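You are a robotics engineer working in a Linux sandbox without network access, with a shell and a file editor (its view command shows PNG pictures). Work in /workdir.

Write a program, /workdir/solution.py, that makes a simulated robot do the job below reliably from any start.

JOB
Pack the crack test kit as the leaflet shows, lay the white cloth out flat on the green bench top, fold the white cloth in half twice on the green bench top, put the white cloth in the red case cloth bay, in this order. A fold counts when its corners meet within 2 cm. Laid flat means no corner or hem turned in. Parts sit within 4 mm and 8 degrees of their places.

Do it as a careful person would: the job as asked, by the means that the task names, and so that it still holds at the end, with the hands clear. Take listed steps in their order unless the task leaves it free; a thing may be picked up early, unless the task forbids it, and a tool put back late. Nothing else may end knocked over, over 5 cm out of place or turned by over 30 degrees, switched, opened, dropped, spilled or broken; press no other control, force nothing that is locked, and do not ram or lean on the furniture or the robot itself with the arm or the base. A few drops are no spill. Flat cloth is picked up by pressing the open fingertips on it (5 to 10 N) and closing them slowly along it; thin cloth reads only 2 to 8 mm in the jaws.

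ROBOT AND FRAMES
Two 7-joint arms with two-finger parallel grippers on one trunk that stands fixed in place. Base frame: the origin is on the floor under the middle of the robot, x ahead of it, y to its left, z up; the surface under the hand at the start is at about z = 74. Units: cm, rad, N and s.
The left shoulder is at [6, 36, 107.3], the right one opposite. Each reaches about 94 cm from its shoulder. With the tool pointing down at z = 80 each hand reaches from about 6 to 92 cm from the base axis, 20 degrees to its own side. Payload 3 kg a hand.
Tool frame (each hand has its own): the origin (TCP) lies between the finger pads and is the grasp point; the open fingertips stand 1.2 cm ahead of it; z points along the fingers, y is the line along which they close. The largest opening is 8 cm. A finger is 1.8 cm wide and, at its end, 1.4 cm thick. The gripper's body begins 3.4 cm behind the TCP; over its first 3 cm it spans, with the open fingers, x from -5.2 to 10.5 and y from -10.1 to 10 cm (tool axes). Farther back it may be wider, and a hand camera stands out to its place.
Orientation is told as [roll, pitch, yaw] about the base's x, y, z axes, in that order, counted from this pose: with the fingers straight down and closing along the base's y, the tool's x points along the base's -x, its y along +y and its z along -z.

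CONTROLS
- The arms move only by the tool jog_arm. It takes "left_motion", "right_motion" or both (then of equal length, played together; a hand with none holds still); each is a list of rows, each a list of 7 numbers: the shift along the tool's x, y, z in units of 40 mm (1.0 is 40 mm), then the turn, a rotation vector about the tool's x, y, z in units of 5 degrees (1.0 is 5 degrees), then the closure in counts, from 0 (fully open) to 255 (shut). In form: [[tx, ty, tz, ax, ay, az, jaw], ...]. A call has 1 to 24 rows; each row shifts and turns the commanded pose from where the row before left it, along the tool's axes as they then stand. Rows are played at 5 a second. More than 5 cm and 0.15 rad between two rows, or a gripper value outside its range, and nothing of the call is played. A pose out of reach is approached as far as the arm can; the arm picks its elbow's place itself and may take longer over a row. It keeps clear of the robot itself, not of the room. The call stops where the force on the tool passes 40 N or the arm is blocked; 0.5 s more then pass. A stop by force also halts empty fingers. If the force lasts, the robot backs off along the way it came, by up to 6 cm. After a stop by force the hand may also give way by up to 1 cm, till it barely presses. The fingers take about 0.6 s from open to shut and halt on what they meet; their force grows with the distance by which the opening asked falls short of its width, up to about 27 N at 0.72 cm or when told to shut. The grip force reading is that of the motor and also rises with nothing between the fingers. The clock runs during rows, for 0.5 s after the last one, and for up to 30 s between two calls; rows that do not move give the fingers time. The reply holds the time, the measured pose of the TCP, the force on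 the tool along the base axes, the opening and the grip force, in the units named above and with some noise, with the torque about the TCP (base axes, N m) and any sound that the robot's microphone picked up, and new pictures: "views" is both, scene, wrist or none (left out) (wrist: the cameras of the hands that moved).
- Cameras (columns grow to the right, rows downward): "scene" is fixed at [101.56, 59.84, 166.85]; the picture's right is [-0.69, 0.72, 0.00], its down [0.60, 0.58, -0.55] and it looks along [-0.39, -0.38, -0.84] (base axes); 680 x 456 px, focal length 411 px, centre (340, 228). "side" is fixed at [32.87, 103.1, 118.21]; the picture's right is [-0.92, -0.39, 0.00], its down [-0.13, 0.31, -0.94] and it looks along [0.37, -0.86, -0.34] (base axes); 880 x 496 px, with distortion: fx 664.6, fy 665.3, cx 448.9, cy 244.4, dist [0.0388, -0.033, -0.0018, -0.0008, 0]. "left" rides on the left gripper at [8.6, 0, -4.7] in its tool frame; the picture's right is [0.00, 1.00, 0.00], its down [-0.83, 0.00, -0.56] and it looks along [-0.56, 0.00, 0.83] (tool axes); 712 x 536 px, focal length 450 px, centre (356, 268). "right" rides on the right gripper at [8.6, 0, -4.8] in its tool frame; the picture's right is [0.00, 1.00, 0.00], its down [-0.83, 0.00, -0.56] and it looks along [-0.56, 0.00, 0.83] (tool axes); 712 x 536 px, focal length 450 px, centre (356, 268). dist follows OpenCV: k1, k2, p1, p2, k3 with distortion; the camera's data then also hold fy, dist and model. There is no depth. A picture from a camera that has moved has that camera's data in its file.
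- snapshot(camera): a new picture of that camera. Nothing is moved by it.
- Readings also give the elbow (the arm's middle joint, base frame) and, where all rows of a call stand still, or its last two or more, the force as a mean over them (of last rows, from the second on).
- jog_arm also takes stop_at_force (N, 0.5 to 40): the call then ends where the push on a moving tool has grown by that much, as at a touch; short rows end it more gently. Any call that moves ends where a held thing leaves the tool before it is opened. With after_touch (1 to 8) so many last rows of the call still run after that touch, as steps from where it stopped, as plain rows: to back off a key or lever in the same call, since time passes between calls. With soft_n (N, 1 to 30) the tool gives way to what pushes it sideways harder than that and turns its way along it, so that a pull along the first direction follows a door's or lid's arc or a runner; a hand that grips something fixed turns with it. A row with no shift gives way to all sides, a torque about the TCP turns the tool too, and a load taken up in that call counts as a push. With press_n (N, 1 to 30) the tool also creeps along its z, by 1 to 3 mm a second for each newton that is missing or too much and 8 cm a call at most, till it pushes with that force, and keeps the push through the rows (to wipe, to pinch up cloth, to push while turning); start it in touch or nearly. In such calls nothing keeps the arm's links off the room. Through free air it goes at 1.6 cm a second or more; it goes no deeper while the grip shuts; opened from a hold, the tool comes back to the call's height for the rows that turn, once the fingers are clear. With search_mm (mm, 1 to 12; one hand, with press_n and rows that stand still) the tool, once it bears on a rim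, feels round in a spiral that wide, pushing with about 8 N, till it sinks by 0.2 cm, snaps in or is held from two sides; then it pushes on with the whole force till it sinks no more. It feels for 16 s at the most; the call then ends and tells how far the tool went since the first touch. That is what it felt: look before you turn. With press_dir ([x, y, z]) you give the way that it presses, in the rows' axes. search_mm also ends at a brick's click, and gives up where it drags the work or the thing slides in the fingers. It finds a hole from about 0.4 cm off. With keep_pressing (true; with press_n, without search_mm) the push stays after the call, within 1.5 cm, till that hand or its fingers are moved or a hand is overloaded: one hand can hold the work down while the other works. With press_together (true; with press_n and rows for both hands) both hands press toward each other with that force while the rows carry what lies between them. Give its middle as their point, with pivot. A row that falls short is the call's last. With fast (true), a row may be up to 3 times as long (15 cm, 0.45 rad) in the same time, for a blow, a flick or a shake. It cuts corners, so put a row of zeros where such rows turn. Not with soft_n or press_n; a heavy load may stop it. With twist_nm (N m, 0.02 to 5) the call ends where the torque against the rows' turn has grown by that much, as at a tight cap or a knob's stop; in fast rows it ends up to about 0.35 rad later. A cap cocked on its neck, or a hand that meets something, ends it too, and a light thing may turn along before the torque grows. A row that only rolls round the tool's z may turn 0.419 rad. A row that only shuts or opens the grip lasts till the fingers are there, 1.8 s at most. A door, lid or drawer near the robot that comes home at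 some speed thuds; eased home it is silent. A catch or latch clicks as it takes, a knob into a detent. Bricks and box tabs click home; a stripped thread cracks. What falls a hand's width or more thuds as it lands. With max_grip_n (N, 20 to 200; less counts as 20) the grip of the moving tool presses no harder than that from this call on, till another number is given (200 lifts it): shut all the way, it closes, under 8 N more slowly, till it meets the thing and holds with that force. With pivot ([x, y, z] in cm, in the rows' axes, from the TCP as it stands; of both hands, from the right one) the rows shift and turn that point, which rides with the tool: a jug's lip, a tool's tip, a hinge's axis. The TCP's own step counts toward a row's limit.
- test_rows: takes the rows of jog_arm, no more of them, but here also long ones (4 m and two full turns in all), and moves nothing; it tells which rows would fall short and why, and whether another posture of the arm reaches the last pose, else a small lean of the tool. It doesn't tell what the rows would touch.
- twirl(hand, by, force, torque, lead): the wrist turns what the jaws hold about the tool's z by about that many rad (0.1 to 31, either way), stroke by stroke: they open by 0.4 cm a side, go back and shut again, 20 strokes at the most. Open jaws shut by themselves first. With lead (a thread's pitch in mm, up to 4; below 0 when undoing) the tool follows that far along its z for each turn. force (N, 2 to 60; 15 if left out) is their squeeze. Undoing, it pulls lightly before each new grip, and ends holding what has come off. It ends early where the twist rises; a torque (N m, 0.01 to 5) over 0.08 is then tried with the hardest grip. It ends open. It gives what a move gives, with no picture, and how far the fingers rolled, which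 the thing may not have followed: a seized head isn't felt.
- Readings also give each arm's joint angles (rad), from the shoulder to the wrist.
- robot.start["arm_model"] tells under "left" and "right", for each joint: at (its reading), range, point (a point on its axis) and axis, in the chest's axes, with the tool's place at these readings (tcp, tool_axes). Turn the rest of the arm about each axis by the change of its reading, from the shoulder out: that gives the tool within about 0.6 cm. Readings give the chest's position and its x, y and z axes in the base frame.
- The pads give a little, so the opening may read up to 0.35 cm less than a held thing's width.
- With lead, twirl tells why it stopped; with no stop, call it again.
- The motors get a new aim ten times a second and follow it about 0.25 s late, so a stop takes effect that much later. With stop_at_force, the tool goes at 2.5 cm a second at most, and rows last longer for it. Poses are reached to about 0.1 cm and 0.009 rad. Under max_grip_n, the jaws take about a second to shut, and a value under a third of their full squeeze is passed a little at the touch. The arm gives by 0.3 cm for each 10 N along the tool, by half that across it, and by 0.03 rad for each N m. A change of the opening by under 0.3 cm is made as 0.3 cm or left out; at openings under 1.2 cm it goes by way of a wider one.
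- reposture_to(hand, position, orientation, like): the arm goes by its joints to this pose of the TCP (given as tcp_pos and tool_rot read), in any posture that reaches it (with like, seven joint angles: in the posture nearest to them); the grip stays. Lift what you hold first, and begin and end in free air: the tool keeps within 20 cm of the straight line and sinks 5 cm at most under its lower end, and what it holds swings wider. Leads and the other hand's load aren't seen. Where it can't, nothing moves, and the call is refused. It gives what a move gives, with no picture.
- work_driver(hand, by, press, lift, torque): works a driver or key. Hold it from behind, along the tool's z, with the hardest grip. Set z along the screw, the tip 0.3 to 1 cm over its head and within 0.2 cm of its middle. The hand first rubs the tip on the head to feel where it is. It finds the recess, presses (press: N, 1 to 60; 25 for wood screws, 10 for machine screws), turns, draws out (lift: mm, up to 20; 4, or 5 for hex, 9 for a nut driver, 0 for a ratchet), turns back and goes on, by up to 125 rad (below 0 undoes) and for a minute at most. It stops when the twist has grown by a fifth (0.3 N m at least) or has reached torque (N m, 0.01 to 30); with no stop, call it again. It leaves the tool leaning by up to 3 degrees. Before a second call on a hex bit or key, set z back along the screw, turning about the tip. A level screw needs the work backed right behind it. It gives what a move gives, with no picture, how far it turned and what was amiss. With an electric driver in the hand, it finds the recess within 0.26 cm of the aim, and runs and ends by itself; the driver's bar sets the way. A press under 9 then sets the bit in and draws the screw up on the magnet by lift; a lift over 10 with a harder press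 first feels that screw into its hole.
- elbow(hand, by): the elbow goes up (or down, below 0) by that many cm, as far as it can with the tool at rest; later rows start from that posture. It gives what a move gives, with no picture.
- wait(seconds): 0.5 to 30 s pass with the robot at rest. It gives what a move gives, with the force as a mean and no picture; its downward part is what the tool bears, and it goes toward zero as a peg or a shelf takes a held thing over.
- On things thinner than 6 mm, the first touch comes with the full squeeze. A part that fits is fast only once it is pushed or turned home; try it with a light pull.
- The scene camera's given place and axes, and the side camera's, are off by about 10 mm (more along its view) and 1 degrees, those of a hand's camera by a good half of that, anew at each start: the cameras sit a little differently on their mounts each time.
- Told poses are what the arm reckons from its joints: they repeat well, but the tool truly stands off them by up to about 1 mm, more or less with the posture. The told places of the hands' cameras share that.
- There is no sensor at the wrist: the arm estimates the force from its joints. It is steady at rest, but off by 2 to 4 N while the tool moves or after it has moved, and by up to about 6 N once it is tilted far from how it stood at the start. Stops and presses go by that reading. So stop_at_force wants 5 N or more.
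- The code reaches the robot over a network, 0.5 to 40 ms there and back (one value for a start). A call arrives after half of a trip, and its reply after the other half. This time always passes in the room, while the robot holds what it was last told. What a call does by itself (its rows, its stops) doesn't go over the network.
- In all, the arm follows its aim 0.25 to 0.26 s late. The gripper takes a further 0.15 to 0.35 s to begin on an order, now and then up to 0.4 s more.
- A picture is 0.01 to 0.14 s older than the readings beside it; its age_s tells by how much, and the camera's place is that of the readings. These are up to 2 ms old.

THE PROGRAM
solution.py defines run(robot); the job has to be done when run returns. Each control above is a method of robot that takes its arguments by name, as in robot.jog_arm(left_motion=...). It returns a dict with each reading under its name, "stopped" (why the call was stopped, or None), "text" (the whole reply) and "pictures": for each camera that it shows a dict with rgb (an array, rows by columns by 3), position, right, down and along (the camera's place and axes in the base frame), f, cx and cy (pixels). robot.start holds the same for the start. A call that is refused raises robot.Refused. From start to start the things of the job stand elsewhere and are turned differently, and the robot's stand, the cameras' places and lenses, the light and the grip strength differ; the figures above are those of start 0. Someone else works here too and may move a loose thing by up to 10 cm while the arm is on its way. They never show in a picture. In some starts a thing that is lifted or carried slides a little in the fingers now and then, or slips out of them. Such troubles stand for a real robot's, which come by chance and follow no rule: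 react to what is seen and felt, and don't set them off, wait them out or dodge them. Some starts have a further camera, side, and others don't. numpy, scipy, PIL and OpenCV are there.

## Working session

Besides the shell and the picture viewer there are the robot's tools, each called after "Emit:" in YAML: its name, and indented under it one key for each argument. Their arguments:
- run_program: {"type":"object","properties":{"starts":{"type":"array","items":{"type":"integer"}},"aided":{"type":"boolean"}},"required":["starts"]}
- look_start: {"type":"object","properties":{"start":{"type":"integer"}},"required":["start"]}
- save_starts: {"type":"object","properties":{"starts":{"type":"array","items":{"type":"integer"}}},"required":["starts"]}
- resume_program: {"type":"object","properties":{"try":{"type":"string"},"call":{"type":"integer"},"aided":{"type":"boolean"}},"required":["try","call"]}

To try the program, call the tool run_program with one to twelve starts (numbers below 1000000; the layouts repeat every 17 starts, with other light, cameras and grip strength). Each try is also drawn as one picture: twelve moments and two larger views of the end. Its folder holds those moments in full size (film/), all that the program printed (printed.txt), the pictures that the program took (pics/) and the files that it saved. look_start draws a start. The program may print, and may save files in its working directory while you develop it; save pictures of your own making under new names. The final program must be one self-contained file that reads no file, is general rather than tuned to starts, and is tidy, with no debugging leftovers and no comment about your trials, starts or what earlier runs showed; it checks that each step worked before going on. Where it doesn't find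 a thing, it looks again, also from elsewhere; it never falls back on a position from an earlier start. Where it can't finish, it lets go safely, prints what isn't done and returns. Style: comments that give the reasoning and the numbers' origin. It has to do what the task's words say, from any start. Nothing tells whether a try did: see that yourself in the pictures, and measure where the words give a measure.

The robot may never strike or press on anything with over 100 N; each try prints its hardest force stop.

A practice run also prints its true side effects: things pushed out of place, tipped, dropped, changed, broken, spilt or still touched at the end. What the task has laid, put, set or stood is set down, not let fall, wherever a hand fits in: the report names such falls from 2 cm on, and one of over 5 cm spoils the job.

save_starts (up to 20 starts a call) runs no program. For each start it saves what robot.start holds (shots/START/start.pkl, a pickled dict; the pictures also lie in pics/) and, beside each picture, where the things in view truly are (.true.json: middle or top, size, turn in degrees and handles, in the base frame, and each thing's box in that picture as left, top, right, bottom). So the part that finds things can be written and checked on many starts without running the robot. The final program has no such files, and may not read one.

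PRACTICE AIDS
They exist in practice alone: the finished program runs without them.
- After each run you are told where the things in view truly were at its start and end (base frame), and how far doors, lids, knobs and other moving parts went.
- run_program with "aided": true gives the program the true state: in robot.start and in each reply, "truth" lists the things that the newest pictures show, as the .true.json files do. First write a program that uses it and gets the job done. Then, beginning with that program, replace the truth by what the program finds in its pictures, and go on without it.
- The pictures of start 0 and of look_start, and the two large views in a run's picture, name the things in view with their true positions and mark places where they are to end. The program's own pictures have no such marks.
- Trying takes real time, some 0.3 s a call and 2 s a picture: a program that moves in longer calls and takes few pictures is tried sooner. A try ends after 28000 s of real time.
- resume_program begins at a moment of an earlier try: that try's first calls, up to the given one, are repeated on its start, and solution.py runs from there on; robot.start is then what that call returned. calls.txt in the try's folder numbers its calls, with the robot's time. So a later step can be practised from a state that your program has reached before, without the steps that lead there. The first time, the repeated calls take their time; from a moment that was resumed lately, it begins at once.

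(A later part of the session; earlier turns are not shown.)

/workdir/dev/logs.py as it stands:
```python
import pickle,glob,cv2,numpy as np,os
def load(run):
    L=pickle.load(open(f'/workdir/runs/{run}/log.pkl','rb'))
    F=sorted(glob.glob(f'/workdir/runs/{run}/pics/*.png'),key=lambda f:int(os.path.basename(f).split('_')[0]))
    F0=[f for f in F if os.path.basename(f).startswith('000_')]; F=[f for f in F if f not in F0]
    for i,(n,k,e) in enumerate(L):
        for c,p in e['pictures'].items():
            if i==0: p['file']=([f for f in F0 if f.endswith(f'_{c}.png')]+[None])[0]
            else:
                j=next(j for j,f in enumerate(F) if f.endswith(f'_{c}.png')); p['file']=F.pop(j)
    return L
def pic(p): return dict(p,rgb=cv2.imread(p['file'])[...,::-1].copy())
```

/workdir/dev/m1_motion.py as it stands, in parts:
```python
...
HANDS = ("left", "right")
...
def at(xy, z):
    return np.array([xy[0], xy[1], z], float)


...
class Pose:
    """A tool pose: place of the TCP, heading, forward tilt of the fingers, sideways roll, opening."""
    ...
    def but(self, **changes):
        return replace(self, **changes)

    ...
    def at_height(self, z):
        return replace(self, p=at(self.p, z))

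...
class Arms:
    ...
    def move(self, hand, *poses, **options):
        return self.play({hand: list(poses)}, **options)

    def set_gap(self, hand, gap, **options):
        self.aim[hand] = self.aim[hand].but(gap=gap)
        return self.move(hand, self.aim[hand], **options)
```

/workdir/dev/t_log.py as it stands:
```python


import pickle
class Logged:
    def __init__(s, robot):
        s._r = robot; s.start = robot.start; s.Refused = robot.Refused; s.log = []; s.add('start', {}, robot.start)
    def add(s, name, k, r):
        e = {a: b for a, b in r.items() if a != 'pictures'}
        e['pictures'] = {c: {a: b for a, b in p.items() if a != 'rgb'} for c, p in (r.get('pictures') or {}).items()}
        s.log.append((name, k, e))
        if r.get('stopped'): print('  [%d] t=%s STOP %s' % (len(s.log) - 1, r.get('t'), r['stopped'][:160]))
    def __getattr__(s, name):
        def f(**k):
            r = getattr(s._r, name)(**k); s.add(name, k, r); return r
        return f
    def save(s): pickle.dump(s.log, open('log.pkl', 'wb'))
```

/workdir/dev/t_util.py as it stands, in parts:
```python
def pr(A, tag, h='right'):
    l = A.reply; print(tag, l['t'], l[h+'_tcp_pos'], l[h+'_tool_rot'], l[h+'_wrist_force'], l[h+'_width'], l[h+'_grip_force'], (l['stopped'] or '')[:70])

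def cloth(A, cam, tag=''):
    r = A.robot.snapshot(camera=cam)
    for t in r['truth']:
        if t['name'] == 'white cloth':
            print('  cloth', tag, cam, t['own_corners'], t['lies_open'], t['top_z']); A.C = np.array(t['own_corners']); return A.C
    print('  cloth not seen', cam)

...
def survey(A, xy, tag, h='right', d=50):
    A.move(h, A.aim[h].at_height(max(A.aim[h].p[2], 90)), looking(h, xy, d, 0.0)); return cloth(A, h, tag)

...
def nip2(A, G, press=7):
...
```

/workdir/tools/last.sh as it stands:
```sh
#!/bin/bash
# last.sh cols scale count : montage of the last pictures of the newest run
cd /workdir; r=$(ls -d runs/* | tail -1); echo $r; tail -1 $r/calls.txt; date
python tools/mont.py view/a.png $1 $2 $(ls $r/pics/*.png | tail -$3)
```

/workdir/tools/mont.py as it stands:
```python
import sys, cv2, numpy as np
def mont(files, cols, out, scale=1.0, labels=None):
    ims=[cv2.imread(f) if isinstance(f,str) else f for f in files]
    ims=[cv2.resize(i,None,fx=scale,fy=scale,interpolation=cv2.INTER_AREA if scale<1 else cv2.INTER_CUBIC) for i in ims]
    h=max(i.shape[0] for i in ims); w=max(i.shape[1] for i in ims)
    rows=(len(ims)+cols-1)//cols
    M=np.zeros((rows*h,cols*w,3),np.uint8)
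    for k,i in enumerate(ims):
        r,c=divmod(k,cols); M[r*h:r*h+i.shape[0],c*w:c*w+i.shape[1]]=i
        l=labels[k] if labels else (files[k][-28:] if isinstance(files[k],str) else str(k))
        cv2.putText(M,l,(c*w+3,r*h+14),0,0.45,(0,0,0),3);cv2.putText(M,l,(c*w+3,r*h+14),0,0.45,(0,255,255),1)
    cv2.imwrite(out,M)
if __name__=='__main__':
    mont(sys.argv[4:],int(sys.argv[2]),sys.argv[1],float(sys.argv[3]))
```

Emit:
resume_program:
  try: "032_start2"
  call: 156
  aided: true

```text
start 2: the program ran to its end; ended at 341 s after 36 calls; force stops 1, the hardest at 40 N; side effects: none; picture: runs/042_start2/film.png
truly, at the start (base frame, cm): blue cleaner can middle [62.7, -0.9, 81.5], turned 39.0 degrees; red dye can middle [53.6, 5.8, 81.5], turned -50.0 degrees; white developer can middle [44.2, 0.7, 81.5], turned -156.0 degrees; inspection torch middle [71.4, 9.2, 79.6], turned 99.0 degrees; stand magnifier middle [55.2, -7.4, 76.3], turned -77.0 degrees; brass block brush middle [42.8, -10.8, 76.0], turned -20.0 degrees; white cloth middle [60.1, -25.0, 74.6], its own corners [[48.9, -22.8, 74.2], [40.4, -38.3, 74.1], [73.2, -30.1, 74.1], [80.2, -10.2, 74.1]], 54% lying open; green bench top top [65.5, 0.0, 74.0], turned -90.0 degrees; red case cloth bay top [50.9, 33.8, 74.4], turned -90.0 degrees; red case middle [55.5, 30.0, 76.4], turned -90.0 degrees; test kit leaflet middle [86.1, 32.7, 87.3], turned -89.0 degrees
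truly, at the end (base frame, cm): blue cleaner can middle [67.4, 40.4, 81.9], turned 62.0 degrees; red dye can middle [67.4, 30.9, 81.9], turned -28.0 degrees; white developer can middle [67.4, 21.4, 81.9], turned -134.0 degrees; inspection torch middle [59.6, 18.5, 80.0], turned 122.0 degrees; stand magnifier middle [53.3, 18.7, 76.7], turned -54.0 degrees; brass block brush middle [44.7, 18.7, 76.4], turned -90.0 degrees; white cloth middle [50.6, 30.7, 75.9], its own corners [[57.8, 38.0, 74.6], [47.6, 40.3, 76.8], [48.5, 41.2, 75.8], [56.0, 39.2, 74.5]], 20% lying open; green bench top top [65.5, 0.0, 74.0], turned -90.0 degrees; red case cloth bay top [50.9, 33.9, 74.4], turned -90.0 degrees; red case middle [55.5, 30.0, 76.4], turned -90.0 degrees; test kit leaflet middle [86.1, 32.7, 87.3], turned -89.0 degrees
  cloth  right [[42.5, -21.0, 74.7], [41.9, -20.9, 74.1], [41.6, -21.2, 74.7], [40.3, -19.0, 74.1]] 0.27 76.4
  [2] t=289.9 STOP stopped in row 8 (left hand): the force on the tool passed its limit at 40 N (the readings are from after the stop) (hand on the other arm); the commanded pose 
2.0 2.6
  pressed [(75.73, 8.04)]
  grip [(0.27, 19.8)]
nip 302.8 [59.49, -19.63, 77.0] [0.002, 0.002, 1.571] [-1.9, -0.9, 0.5] 0.25 20.2 
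  cloth up right [[43.5, -21.6, 74.7], [42.9, -21.6, 74.1], [42.6, -21.8, 74.7], [41.2, -19.7, 74.2]] 0.27 77.0
  cloth raised side [[43.5, -21.6, 74.7], [43.0, -21.6, 74.1], [42.6, -21.8, 74.6], [41.2, -19.7, 74.2]] 0.22 82.5
None
None
face 313.6 [56.58, -11.15, 76.63] [0.007, -0.15, -1.576] [-0.2, -1.2, 0.3] 0.36 20.2 
  cloth face left [[45.8, -21.7, 74.7], [45.3, -21.7, 74.1], [44.9, -22.0, 74.7], [43.5, -19.9, 74.2]] 0.19 82.3
  cloth hang side [[56.9, -18.3, 86.7], [62.6, -12.3, 85.5], [61.4, -13.3, 84.6], [57.4, -17.4, 85.4]] 0.09 104.4
  cloth hang side [[57.8, 48.5, 82.3], [52.3, 54.7, 81.3], [53.6, 53.5, 80.4], [57.9, 48.5, 81.5]] 0.09 100.3
  cloth in side [[56.5, 47.0, 74.1], [49.8, 55.2, 75.1], [54.0, 54.4, 74.9], [57.0, 50.0, 74.1]] 0.13 86.4
  cloth in side [[57.2, 38.5, 74.5], [46.7, 39.6, 77.9], [47.7, 40.9, 76.1], [55.4, 39.2, 74.5]] 0.16 80.9
  cloth bay left [[57.8, 38.0, 74.6], [47.6, 40.3, 76.8], [48.5, 41.2, 75.8], [56.0, 39.2, 74.5]] 0.2 79.3
```

```bash
cd /workdir; bash tools/last.sh 4 0.52 12
```

```text
runs/042_start2
192 341.4 s snapshot
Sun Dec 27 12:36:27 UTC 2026
```

View /workdir/view/a.png

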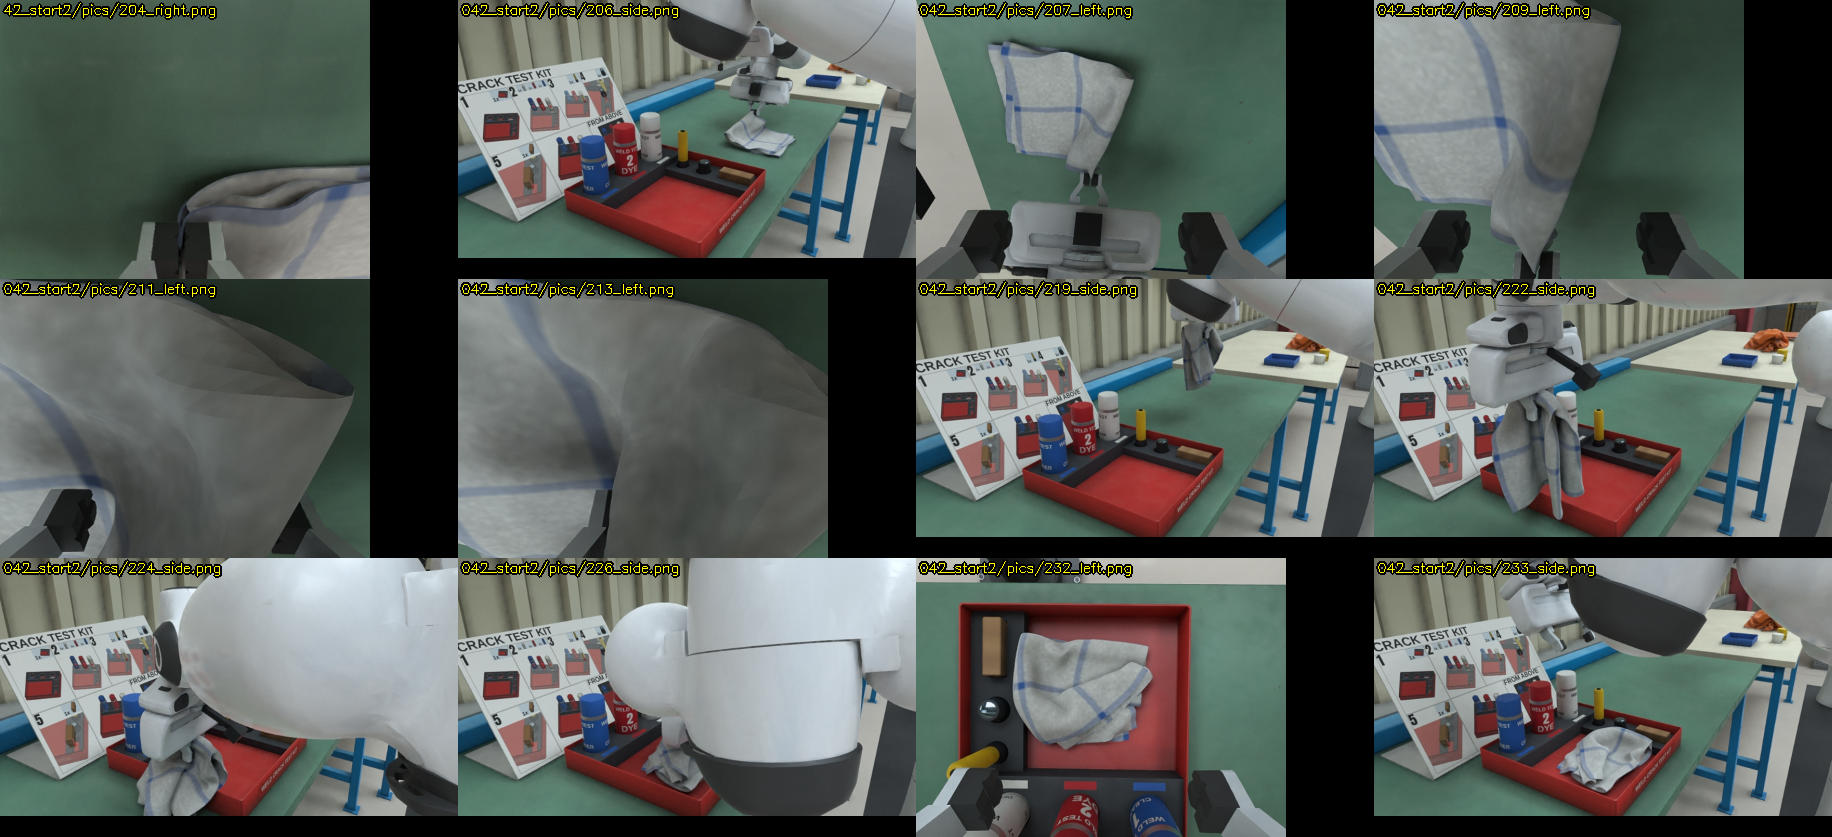

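```bash
cd /workdir
cat > dev/t1.py <<'EOF'

xn = 35; cy = 30; cx = 55.5

def go(A):
    cloth(A, 'right'); h = 'left'
    A.move('right', Pose(np.array([36., -52, 108])))
    g = Pose(np.array([50.9, -12.2, 77]), -H, gap=8)
    A.move(h, g.at_height(95), g.at_height(78)); A.move(h, g.at_height(76), step=.7); A.move(h, *[A.aim[h]] * 8, press_n=6); g = A.aim[h]
    A.move(h, g.but(p=at((cx - 7, cy - 38), g.p[2]), yaw=0), step=1, turn=.1, press_n=6); pr(A, 'twist', h)
    A.move(h, A.aim[h].at_height(82)); survey(A, (cx - 7, cy - 38), 'turned', h, d=34)
    ye = cy - 38 + 9.35
    for d, gap, press in [(2.0, 2.6, 9), (2.6, 3.2, 9), (3.2, 3.8, 9)]:
        g = Pose(at((cx - 7, ye - d + gap / 2), 77), 0, 0, 0, gap=gap); print(d, gap)
        A.move(h, g.at_height(max(80, min(A.aim[h].p[2], 95)))); miss = nip2(A, {h: g}, press); cloth(A, h, 'up')
        if not miss: break
    else: return
    g = A.aim[h]; P = lambda x, y, z: g.but(p=np.array([cx + x, cy + y, z]))
    A.move(h, P(-7, -25, 80), P(-7, -18, 84.5), step=1.2); cloth(A, 'side', 'at wall')
    A.move(h, P(-7, -10, 84.5), step=1.2); cloth(A, 'side', 'over')
    A.move(h, P(-7, -2, 81.5), step=1.2); cloth(A, 'side', 'in')
    A.move(h, P(-6.5, 5, 79), P(-4.6, 11.6, 77.3), step=1.2); cloth(A, 'side', 'in')
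    A.set_gap(h, 2); A.move(h, A.aim[h].at_height(100)); survey(A, (cx - 5, cy + 3.8), 'bay', 'left', d=36); A.robot.snapshot(camera='side')

def run(robot):
    robot = Logged(robot)
    try: go(Arms(robot))
    finally: robot.save()
EOF
cat dev/m1_motion.py dev/m2_room.py dev/t_log.py dev/t_util.py dev/t1.py > solution.py
```

```text
(no output)
```

Emit:
resume_program:
  try: "032_start2"
  call: 156
  aided: true

```text
start 2: the program ran to its end; ended at 337 s after 30 calls; force stops 0; side effects: none; picture: runs/043_start2/film.png
truly, at the start (base frame, cm): blue cleaner can middle [62.7, -0.9, 81.5], turned 39.0 degrees; red dye can middle [53.6, 5.8, 81.5], turned -50.0 degrees; white developer can middle [44.2, 0.7, 81.5], turned -156.0 degrees; inspection torch middle [71.4, 9.2, 79.6], turned 99.0 degrees; stand magnifier middle [55.2, -7.4, 76.3], turned -77.0 degrees; brass block brush middle [42.8, -10.8, 76.0], turned -20.0 degrees; white cloth middle [60.1, -25.0, 74.6], its own corners [[48.9, -22.8, 74.2], [40.4, -38.3, 74.1], [73.2, -30.1, 74.1], [80.2, -10.2, 74.1]], 54% lying open; green bench top top [65.5, 0.0, 74.0], turned -90.0 degrees; red case cloth bay top [50.9, 33.8, 74.4], turned -90.0 degrees; red case middle [55.5, 30.0, 76.4], turned -90.0 degrees; test kit leaflet middle [86.1, 32.7, 87.3], turned -89.0 degrees
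truly, at the end (base frame, cm): blue cleaner can middle [67.4, 40.4, 81.9], turned 62.0 degrees; red dye can middle [67.4, 30.9, 81.9], turned -28.0 degrees; white developer can middle [67.4, 21.4, 81.9], turned -134.0 degrees; inspection torch middle [59.6, 18.5, 80.0], turned 122.0 degrees; stand magnifier middle [53.3, 18.7, 76.7], turned -54.0 degrees; brass block brush middle [44.7, 18.7, 76.4], turned -90.0 degrees; white cloth middle [48.5, 32.7, 75.3], its own corners [[54.7, 22.9, 76.3], [54.2, 22.6, 75.9], [54.2, 22.6, 76.9], [51.8, 21.8, 77.2]], 23% lying open; green bench top top [65.5, 0.0, 74.0], turned -90.0 degrees; red case cloth bay top [50.9, 33.9, 74.4], turned -90.0 degrees; red case middle [55.5, 30.0, 76.4], turned -90.0 degrees; test kit leaflet middle [86.1, 32.7, 87.3], turned -89.0 degrees
  cloth  right [[42.5, -21.0, 74.7], [41.9, -20.9, 74.1], [41.6, -21.2, 74.7], [40.3, -19.0, 74.1]] 0.27 76.4
twist 301.4 [48.53, -8.01, 75.57] [-0.002, 0.0, -0.001] [-0.3, -1.1, 6.3] 7.94 0.0 
  cloth turned left [[57.0, -16.5, 74.8], [57.0, -17.2, 74.1], [57.2, -17.5, 74.7], [55.0, -18.7, 74.2]] 0.26 76.4
2.0 2.6
  pressed [(75.51, 7.62)]
  grip [(0.4, 4.7)]
  grip [(0.17, 20.3)]
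nip 321.4 [48.49, 0.65, 77.1] [0.007, -0.002, -0.003] [-0.7, -0.5, 0.2] 0.15 20.6 
  cloth up left [[57.9, -15.0, 74.6], [57.7, -15.7, 74.1], [58.0, -16.0, 74.7], [55.9, -17.3, 74.1]] 0.26 77.7
  cloth at wall side [[54.7, -0.9, 74.6], [54.5, -1.5, 74.1], [54.7, -1.9, 74.6], [52.5, -3.0, 74.1]] 0.21 84.5
  cloth over side [[53.5, 4.6, 74.7], [53.2, 4.1, 74.1], [53.3, 3.7, 74.7], [51.0, 2.9, 74.2]] 0.22 84.6
  cloth in side [[54.8, 11.6, 76.3], [54.5, 13.1, 74.1], [54.7, 12.6, 74.1], [52.3, 10.8, 74.1]] 0.23 81.4
  cloth in side [[54.7, 22.9, 76.3], [54.2, 22.6, 75.9], [54.2, 22.7, 76.9], [51.8, 21.8, 77.2]] 0.23 78.9
  cloth bay left [[54.7, 22.9, 76.3], [54.2, 22.6, 75.9], [54.2, 22.6, 76.9], [51.8, 21.8, 77.2]] 0.23 78.9
```

```bash
cd /workdir; bash tools/last.sh 3 0.62 8
```

```text
runs/043_start2
186 336.5 s snapshot
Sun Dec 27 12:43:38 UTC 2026
```

View /workdir/view/a.png

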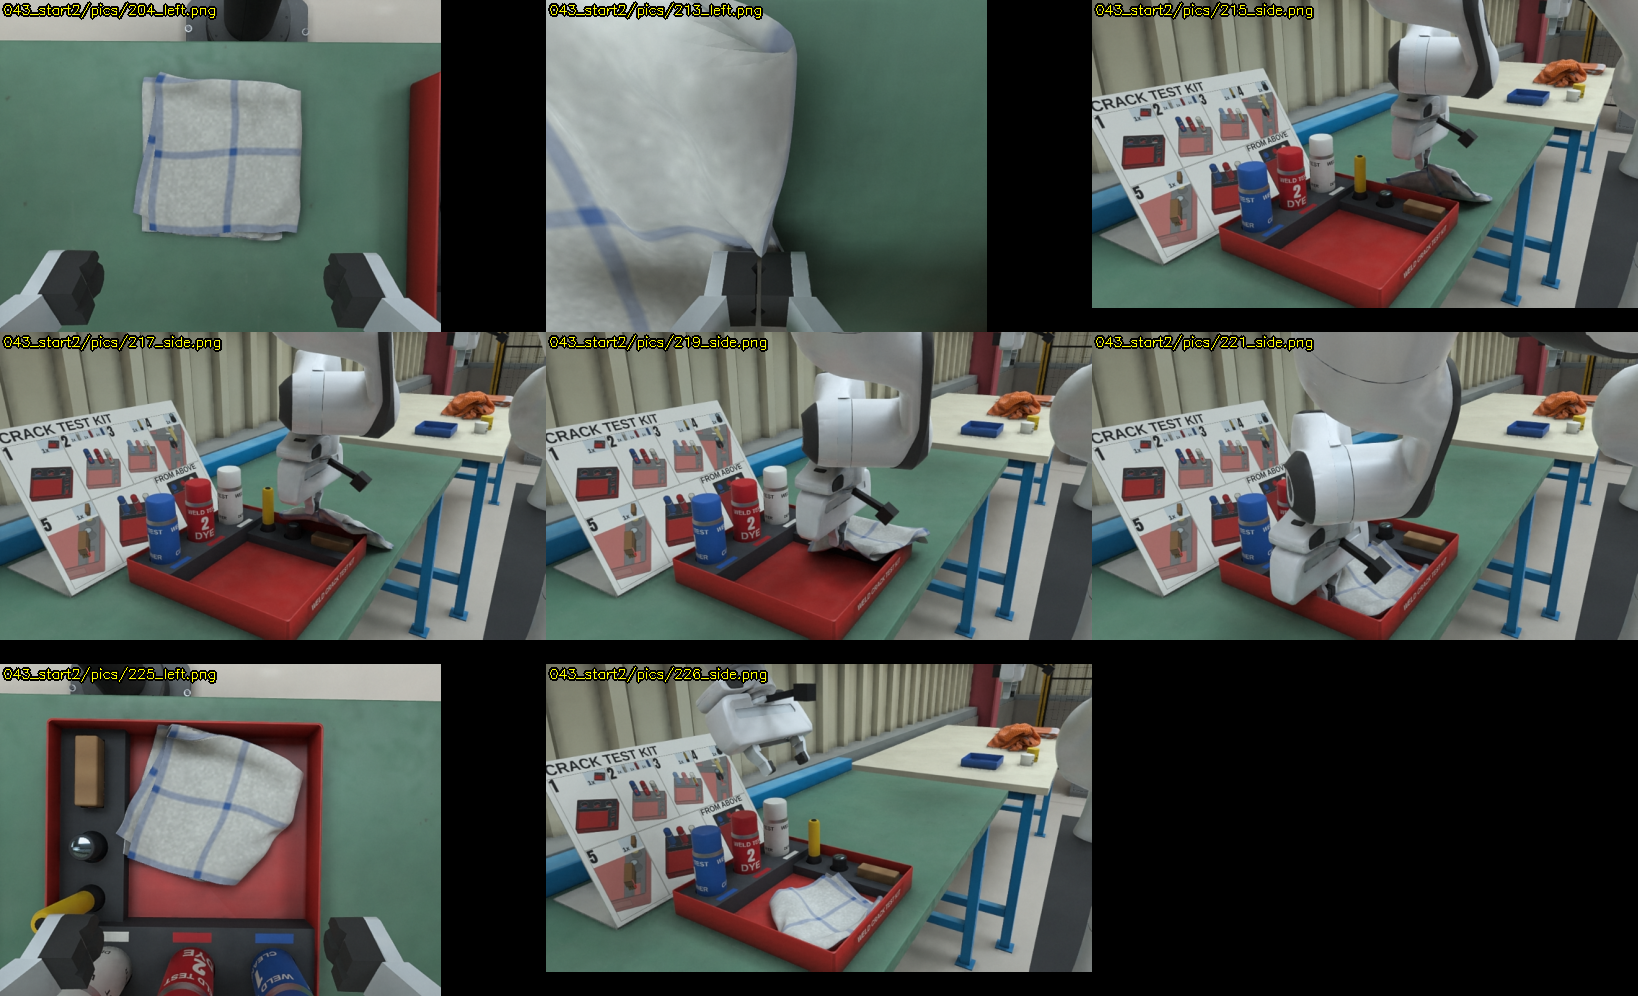

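```bash
cd /workdir
for s in 21 27 31; do echo == $s; cut -c1-230 runs/012_start$s/printed.txt | tail -22; done
```

```text
== 21
   left 0.08
   put [0.03 0.1  0.  ]
inspection torch t 90.2 cost 0.67 [75.2  5.  83.7] yaw -0.30 -0.30 tilt 0.30
   lifted [75.2  5.  76. ] 2.34
   carry foot z 80.5
   hover 0 [0.01 0.07 0.04] 2.34
  [83] t=105.5 STOP stopped in row 11 (left hand): the force on the tool changed by as much as was asked; the commanded pose now lies on the row's line, as far along as the tool go
   left 0.07
   put [0.03 0.02 0.  ]
stand magnifier t 111.3 cost 3.07 [64.2 -1.6 77.7] yaw -0.70 -0.70 tilt 0.30
   lifted [64.2 -1.6 76. ] 2.94
   carry foot z 83.5
   hover 0 [0.06 0.05 0.01] 2.94
  [100] t=127.4 STOP stopped in row 11 (left hand): the force on the tool changed by as much as was asked; the commanded pose now lies on the row's line, as far along as the tool go
   left 0.03
   put [0.03 0.02 0.  ]
brass block brush t 132.7 cost 1.06 [52.8 -4.5 77.6] yaw 1.05 0.00 tilt 0.00
   lifted [52.7 -4.5 75.9] 2.55
   carry foot z 80.5
  [114] t=144.8 STOP stopped in row 5 (left hand): the held thing left the tool; the commanded pose is now the measured one
!! lost {'name': 'brass block brush', 'centre': [49.6, -2.2, 75.3], 'size': [2.6, 8.0, 4.0], 'yaw': -28.0, 'tilt': 90, 'foot_top_z': [74.0, 76.6]}
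!! not upright {'name': 'brass block brush', 'centre': [49.6, -2.2, 75.3], 'size': [2.6, 8.0, 4.0], 'yaw': -28.0, 'tilt': 90, 'foot_top_z': [74.0, 76.6]}
== 27
inspection torch t 143.7 cost 1.70 [55.5 12.1 83.4] yaw -1.50 -1.70 tilt -0.30
   lifted [55.5 12.1 73.7] 0.0
   carry foot z 80.2
!! lost {'name': 'inspection torch', 'centre': [55.5, 12.1, 79.3], 'size': [3.2, 3.2, 11.2], 'yaw': -36.0, 'tilt': 109, 'foot_top_z': [75.3, 83.2]}
stand magnifier t 155.7 cost 0.89 [ 54.5 -10.5  77.7] yaw -0.70 -0.30 tilt 0.30
   lifted [ 54.5 -10.4  76.1] 3.03
   carry foot z 80.5
   hover 0 [-0.04 -0.03 -0.06] 3.01
  [141] t=169.5 STOP stopped in row 5 (left hand): the force on the tool changed by as much as was asked; the commanded pose now lies on the row's line, as far along as the tool got
   left 1.74
  [143] t=176.2 STOP stopped in row 2 (left hand): it sank and bears again, or is held from two sides; the commanded pose is now the measured one
   search 0.31999999999999584 .0], [0.0, 1.0, 0.0], [0.0, 0.0, 1.0]]
stops so far: 1, the hardest at 40 N
stopped in row 2 (left hand): it sank and bears again, or is held from two sides; the commanded pose is now the measured one
   put [0.03 0.12 0.  ]
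brass block brush t 181.6 cost 0.50 [35.8  2.9 77.6] yaw -0.75 0.00 tilt 0.00
   lifted [35.8  2.9 76. ] 2.53
   carry foot z 80.5
   hover 0 [ 0.03 -0.01 -0.03] 2.53
  [160] t=195.6 STOP stopped in row 11 (left hand): the force on the tool changed by as much as was asked; the commanded pose now lies on the row's line, as far along as the tool go
   left -0.01
   put [0.02 0.02 0.  ]
== 31
   left 0.02
   put [0.03 0.1  0.  ]
white developer can t 69.7 cost 0.13 [57.6  8.9 87.3] yaw -0.70 -0.70 tilt 0.00
   lifted [57.5  8.9 74. ] 4.84
   carry foot z 80.5
  [62] t=81.2 STOP stopped in row 2 (left hand): the force on the tool passed its limit at 47 N (the readings are from after the stop); the commanded pose is now the measured one
   hover 3 [ 1.38 -1.76 -0.92] 4.87
  [68] t=85.6 STOP stopped in row 4 (left hand): the force on the tool changed by as much as was asked; the commanded pose now lies on the row's line, as far along as the tool got
   left 5.19
   search 4.969999999999995  tool went since the first touch: [-0.2, -0.34, -0.19]
chest position: [-0.02, -0.01, 107.3]
chest axes: [[1.0, 0.0, 0.0001], [0.0, 1.0, 0.0], [-0.0001, 0.0, 1.0]]
stops so far: 1, the hardest at 47 N
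   put [-10.77   2.3   -3.2 ]
inspection torch t 108.0 cost 0.18 [46.4 -5.  83.7] yaw -1.10 -1.10 tilt 0.00
   lifted [46.5 -5.  76. ] 2.36
   carry foot z 80.5
   hover 2 [ 0.   -0.   -0.04] 2.36
  [89] t=124.0 STOP stopped in row 11 (left hand): the force on the tool changed by as much as was asked; the commanded pose now lies on the row's line, as far along as the tool go
   left 0.10
   put [0.03 0.02 0.  ]
!! no plan stand magnifier
```

```bash
cd /workdir && cut -c1-200 runs/012_start27/printed.txt | head -34; python3 - <<'EOF'
import pickle,numpy as np
for s,name,lo,hi in [(21,'brass block brush',106,116),(31,'white developer can',54,64),(27,'inspection torch',0,0)]:
    L=pickle.load(open(f'/workdir/runs/012_start{s}/log.pkl','rb')); print('==',s)
    if not hi:
        idx=[i for i,(n,k,e) in enumerate(L) if e.get('stopped') and 'left the tool' in e['stopped']]; print(idx); lo,hi=idx[0]-7,idx[0]+3
    for i in range(lo,hi):
        n,k,e=L[i]; T={t['name']:t for t in e.get('truth',[])}
        print(i,n,e.get('t'),e.get('left_tcp_pos'),e.get('left_width'),e.get('left_grip_force'),(e.get('stopped') or '')[:50],(T[name]['centre'],T[name].get('tilt')) if name in T and e['pictures'] else '', [a for a in e if 'sound' in a or 'heard' in a])
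EOF
```

```text
blue cleaner can t 19.5 cost 0.24 [46.1 -1.8 87.3] yaw -0.70 -0.70 tilt 0.00
   lifted [46.1 -1.9 76. ] 4.84
   carry foot z 88.0
   hover 1 [ 0.08  0.02 -0.  ] 4.84
  [30] t=38.6 STOP stopped in row 18 (left hand): the force on the tool changed by as much as was asked; the commanded pose now lies on the row's line, as far along as the tool go
   left 0.10
   put [0.03 0.   0.  ]
red dye can t 44.5 cost 0.06 [ 36.8 -11.2  87.3] yaw -0.90 -0.90 tilt 0.00
   lifted [ 36.8 -11.2  76. ] 4.79
   carry foot z 88.0
   hover 1 [ 0.03 -0.06 -0.01] 4.79
  [48] t=63.3 STOP stopped in row 18 (left hand): the force on the tool changed by as much as was asked; the commanded pose now lies on the row's line, as far along as the tool go
   left 0.13
   put [0.13 0.   0.  ]
white developer can t 68.4 cost 0.08 [59.7  1.7 87.3] yaw -0.70 -0.70 tilt 0.00
   lifted [59.5  1.6 74.1] 4.83
   carry foot z 80.5
  [63] t=80.5 STOP stopped in row 2 (left hand): the force on the tool passed its limit at 40 N (the readings are from after the stop); the commanded pose is now the measured one
   hover 1 [ 1.85 -1.82 -0.82] 4.84
  [66] t=82.3 STOP stopped in row 3 (left hand): the force on the tool changed by as much as was asked; the commanded pose now lies on the row's line, as far along as the tool got
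   left 5.28
   search 5.0399999999999885 nt since the first touch: [-0.42, 0.04, -0.23]
chest position: [-0.01, -0.01, 107.28]
chest axes: [[1.0, 0.0, 0.0002], [0.0, 1.0, 0.0001], [-0.0002, -0.0001, 1.0]]
stops so far: 1, the hardest at 40 N
   put [-2.17  1.7  -1.3 ]
inspection torch t 105.2 cost 1.02 [45.9  5.9 83.7] yaw -0.50 -0.10 tilt 0.30
   lifted [45.9  5.9 74.1] 2.26
   carry foot z 80.5
  [82] t=115.6 STOP stopped in row 7 (left hand): the held thing left the tool; the commanded pose is now the measured one
!! lost {'name': 'inspection torch', 'centre': [55.5, 12.1, 79.3], 'size': [3.2, 3.2, 11.2], 'yaw': -36.0, 'tilt': 109, 'foot_top_z': [75.3, 83.2]}
inspection torch t 118.4 cost 1.70 [55.5 12.1 83.4] yaw -1.50 -1.70 tilt -0.30
   lifted [55.5 12.1 73.7] 0.0
   carry foot z 80.2
== 21
106 snapshot None None None None  ([52.8, -4.5, 76.0], 0) []
107 jog_arm 137.7 [52.67, -4.59, 83.65] 8.0 0.0   []
108 snapshot None None None None  ([52.8, -4.5, 76.0], 0) []
109 jog_arm 140.7 [52.74, -4.6, 77.69] 4.16 0.0   []
110 snapshot None None None None  ([52.8, -4.5, 76.0], 0) []
111 jog_arm 142.3 [52.71, -4.62, 77.69] 2.55 27.7   []
112 jog_arm 143.3 [52.66, -4.57, 79.6] 2.55 28.4   []
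113 snapshot None None None None  ([52.7, -4.5, 77.9], 0) []
114 jog_arm 144.8 [50.77, 0.82, 84.1] 0.0 21.6 stopped in row 5 (left hand): the held thing left   []
115 snapshot None None None None  ([49.6, -2.2, 75.3], 90) []
== 31
54 jog_arm 72.2 [57.55, 8.88, 93.39] 7.75 0.0   []
55 snapshot None None None None  ([57.6, 8.9, 81.5], 0) []
56 jog_arm 75.2 [57.51, 8.89, 87.35] 6.45 0.1   []
57 snapshot None None None None  ([57.6, 8.9, 81.5], 0) []
58 jog_arm 76.9 [57.52, 8.9, 87.36] 4.87 24.2   []
59 jog_arm 77.8 [57.48, 8.9, 89.43] 4.84 23.7   []
60 snapshot None None None None  ([57.5, 8.9, 81.5], 0) []
61 jog_arm 80.2 [57.33, 26.47, 93.68] 4.84 23.1   []
62 jog_arm 81.2 [57.54, 26.62, 93.4] 4.87 23.5 stopped in row 2 (left hand): the force on the too  []
63 jog_arm 82.0 [57.37, 26.37, 93.43] 4.87 23.9   []
== 27
[82]
75 jog_arm 108.6 [46.0, 5.82, 89.65] 8.0 0.1   []
76 snapshot None None None None  ([45.9, 5.9, 79.6], 0) []
77 jog_arm 111.5 [45.98, 5.85, 83.61] 4.02 0.1   []
78 snapshot None None None None  ([45.9, 5.9, 79.6], 0) []
79 jog_arm 112.7 [45.99, 5.85, 83.62] 2.35 35.7   []
80 jog_arm 113.6 [45.97, 5.88, 85.6] 2.26 35.7   []
81 snapshot None None None None  ([45.9, 5.9, 79.7], 1) []
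82 jog_arm 115.6 [54.63, 13.58, 87.74] 0.0 26.8 stopped in row 7 (left hand): the held thing left   []
83 snapshot None None None None  ([55.5, 12.1, 79.3], 109) []
84 jog_arm 116.9 [54.63, 13.57, 87.73] 7.98 0.0   []
```

```bash
cd /workdir && cat > /tmp/e.py <<'EOF'
import sys; sys.path.insert(0,'/workdir/dev'); sys.path.insert(0,'/workdir/tools')
from logs import *
import subprocess
L=load('012_start17')
F=[(i,c,p['file']) for i,(n,k,e) in enumerate(L) for c,p in e['pictures'].items() if c=='left' and i>0]
print([(i,f.split('/')[-1]) for i,c,f in F])
sel=[F[j][2] for j in (0,1,2,3,4,5,6,7,9,10,11,12)]
subprocess.run(['python3','tools/mont.py','view/a.png','4','0.6']+sel)
E=[(e['left_tcp_pos'],e['left_tool_rot'],e['left_elbow']) for n,k,e in L if 'left_elbow' in e]
for x in E[::7]: print(x)
print(L[0][2]['truth'][-1], L[0][2]['pictures']['left'].keys())
EOF
python3 /tmp/e.py
```

```text
[(2, '002_left.png'), (4, '005_left.png'), (6, '007_left.png'), (8, '010_left.png'), (10, '012_left.png'), (12, '014_left.png'), (14, '017_left.png'), (16, '019_left.png'), (17, '020_left.png'), (20, '023_left.png'), (22, '026_left.png'), (25, '029_left.png'), (33, '038_left.png'), (37, '043_left.png'), (39, '046_left.png'), (42, '049_left.png'), (44, '052_left.png'), (47, '055_left.png'), (52, '061_left.png'), (56, '066_left.png'), (58, '069_left.png'), (61, '072_left.png'), (63, '075_left.png'), (66, '078_left.png'), (70, '083_left.png'), (74, '088_left.png'), (76, '091_left.png'), (79, '094_left.png'), (81, '097_left.png'), (84, '100_left.png'), (89, '106_left.png'), (93, '111_left.png'), (95, '113_left.png'), (98, '116_left.png'), (100, '119_left.png'), (103, '122_left.png'), (109, '129_left.png'), (113, '134_left.png'), (115, '136_left.png'), (119, '140_left.png'), (121, '143_left.png'),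 (124, '146_left.png'), (131, '154_left.png'), (135, '158_left.png')]
([53.98, 24.91, 102.09], [0.0, 0.0, 0.0], [10.82, 34.47, 139.61])
([48.0, 2.9, 113.25], [0.0, 0.595, -3.103], [2.9, 33.0, 139.7])
([72.47, 45.37, 92.87], [0.0, -0.003, -0.499], [28.29, 41.69, 130.51])
([72.32, 45.38, 87.75], [0.0, 0.0, -0.501], [29.9, 42.48, 128.6])
([72.31, 35.84, 92.91], [-0.001, -0.002, -0.702], [28.4, 39.09, 130.9])
([64.49, 4.63, 107.32], [-0.002, 0.586, -1.302], [30.02, 21.6, 124.2])
([72.36, 26.33, 91.71], [-0.005, -0.002, -0.703], [29.59, 36.5, 129.88])
([83.33, 5.28, 83.81], [0.002, -0.304, -0.301], [36.4, 26.5, 114.3])
([64.59, 23.63, 84.21], [-0.002, -0.3, -0.298], [27.41, 35.89, 131.89])
([58.33, 23.49, 81.64], [-0.003, -0.45, -0.501], [27.41, 36.82, 131.9])
([58.21, 23.71, 84.13], [-0.002, -0.448, -0.501], [25.5, 37.7, 133.51])
([49.39, 23.48, 81.6], [-0.005, 0.298, -0.005], [25.2, 38.9, 133.59])
([49.48, 23.6, 78.15], [-0.006, 0.302, -0.003], [27.62, 39.6, 131.5])
{'name': 'red case', 'centre': [60.5, 35.0, 76.4], 'size': [31.0, 33.0, 4.8], 'yaw': -90.0, 'tilt': 0, 'foot_top_z': [74.0, 78.8]} dict_keys(['position', 'right', 'down', 'along', 'f', 'cx', 'cy', 'age_s', 'file'])
```

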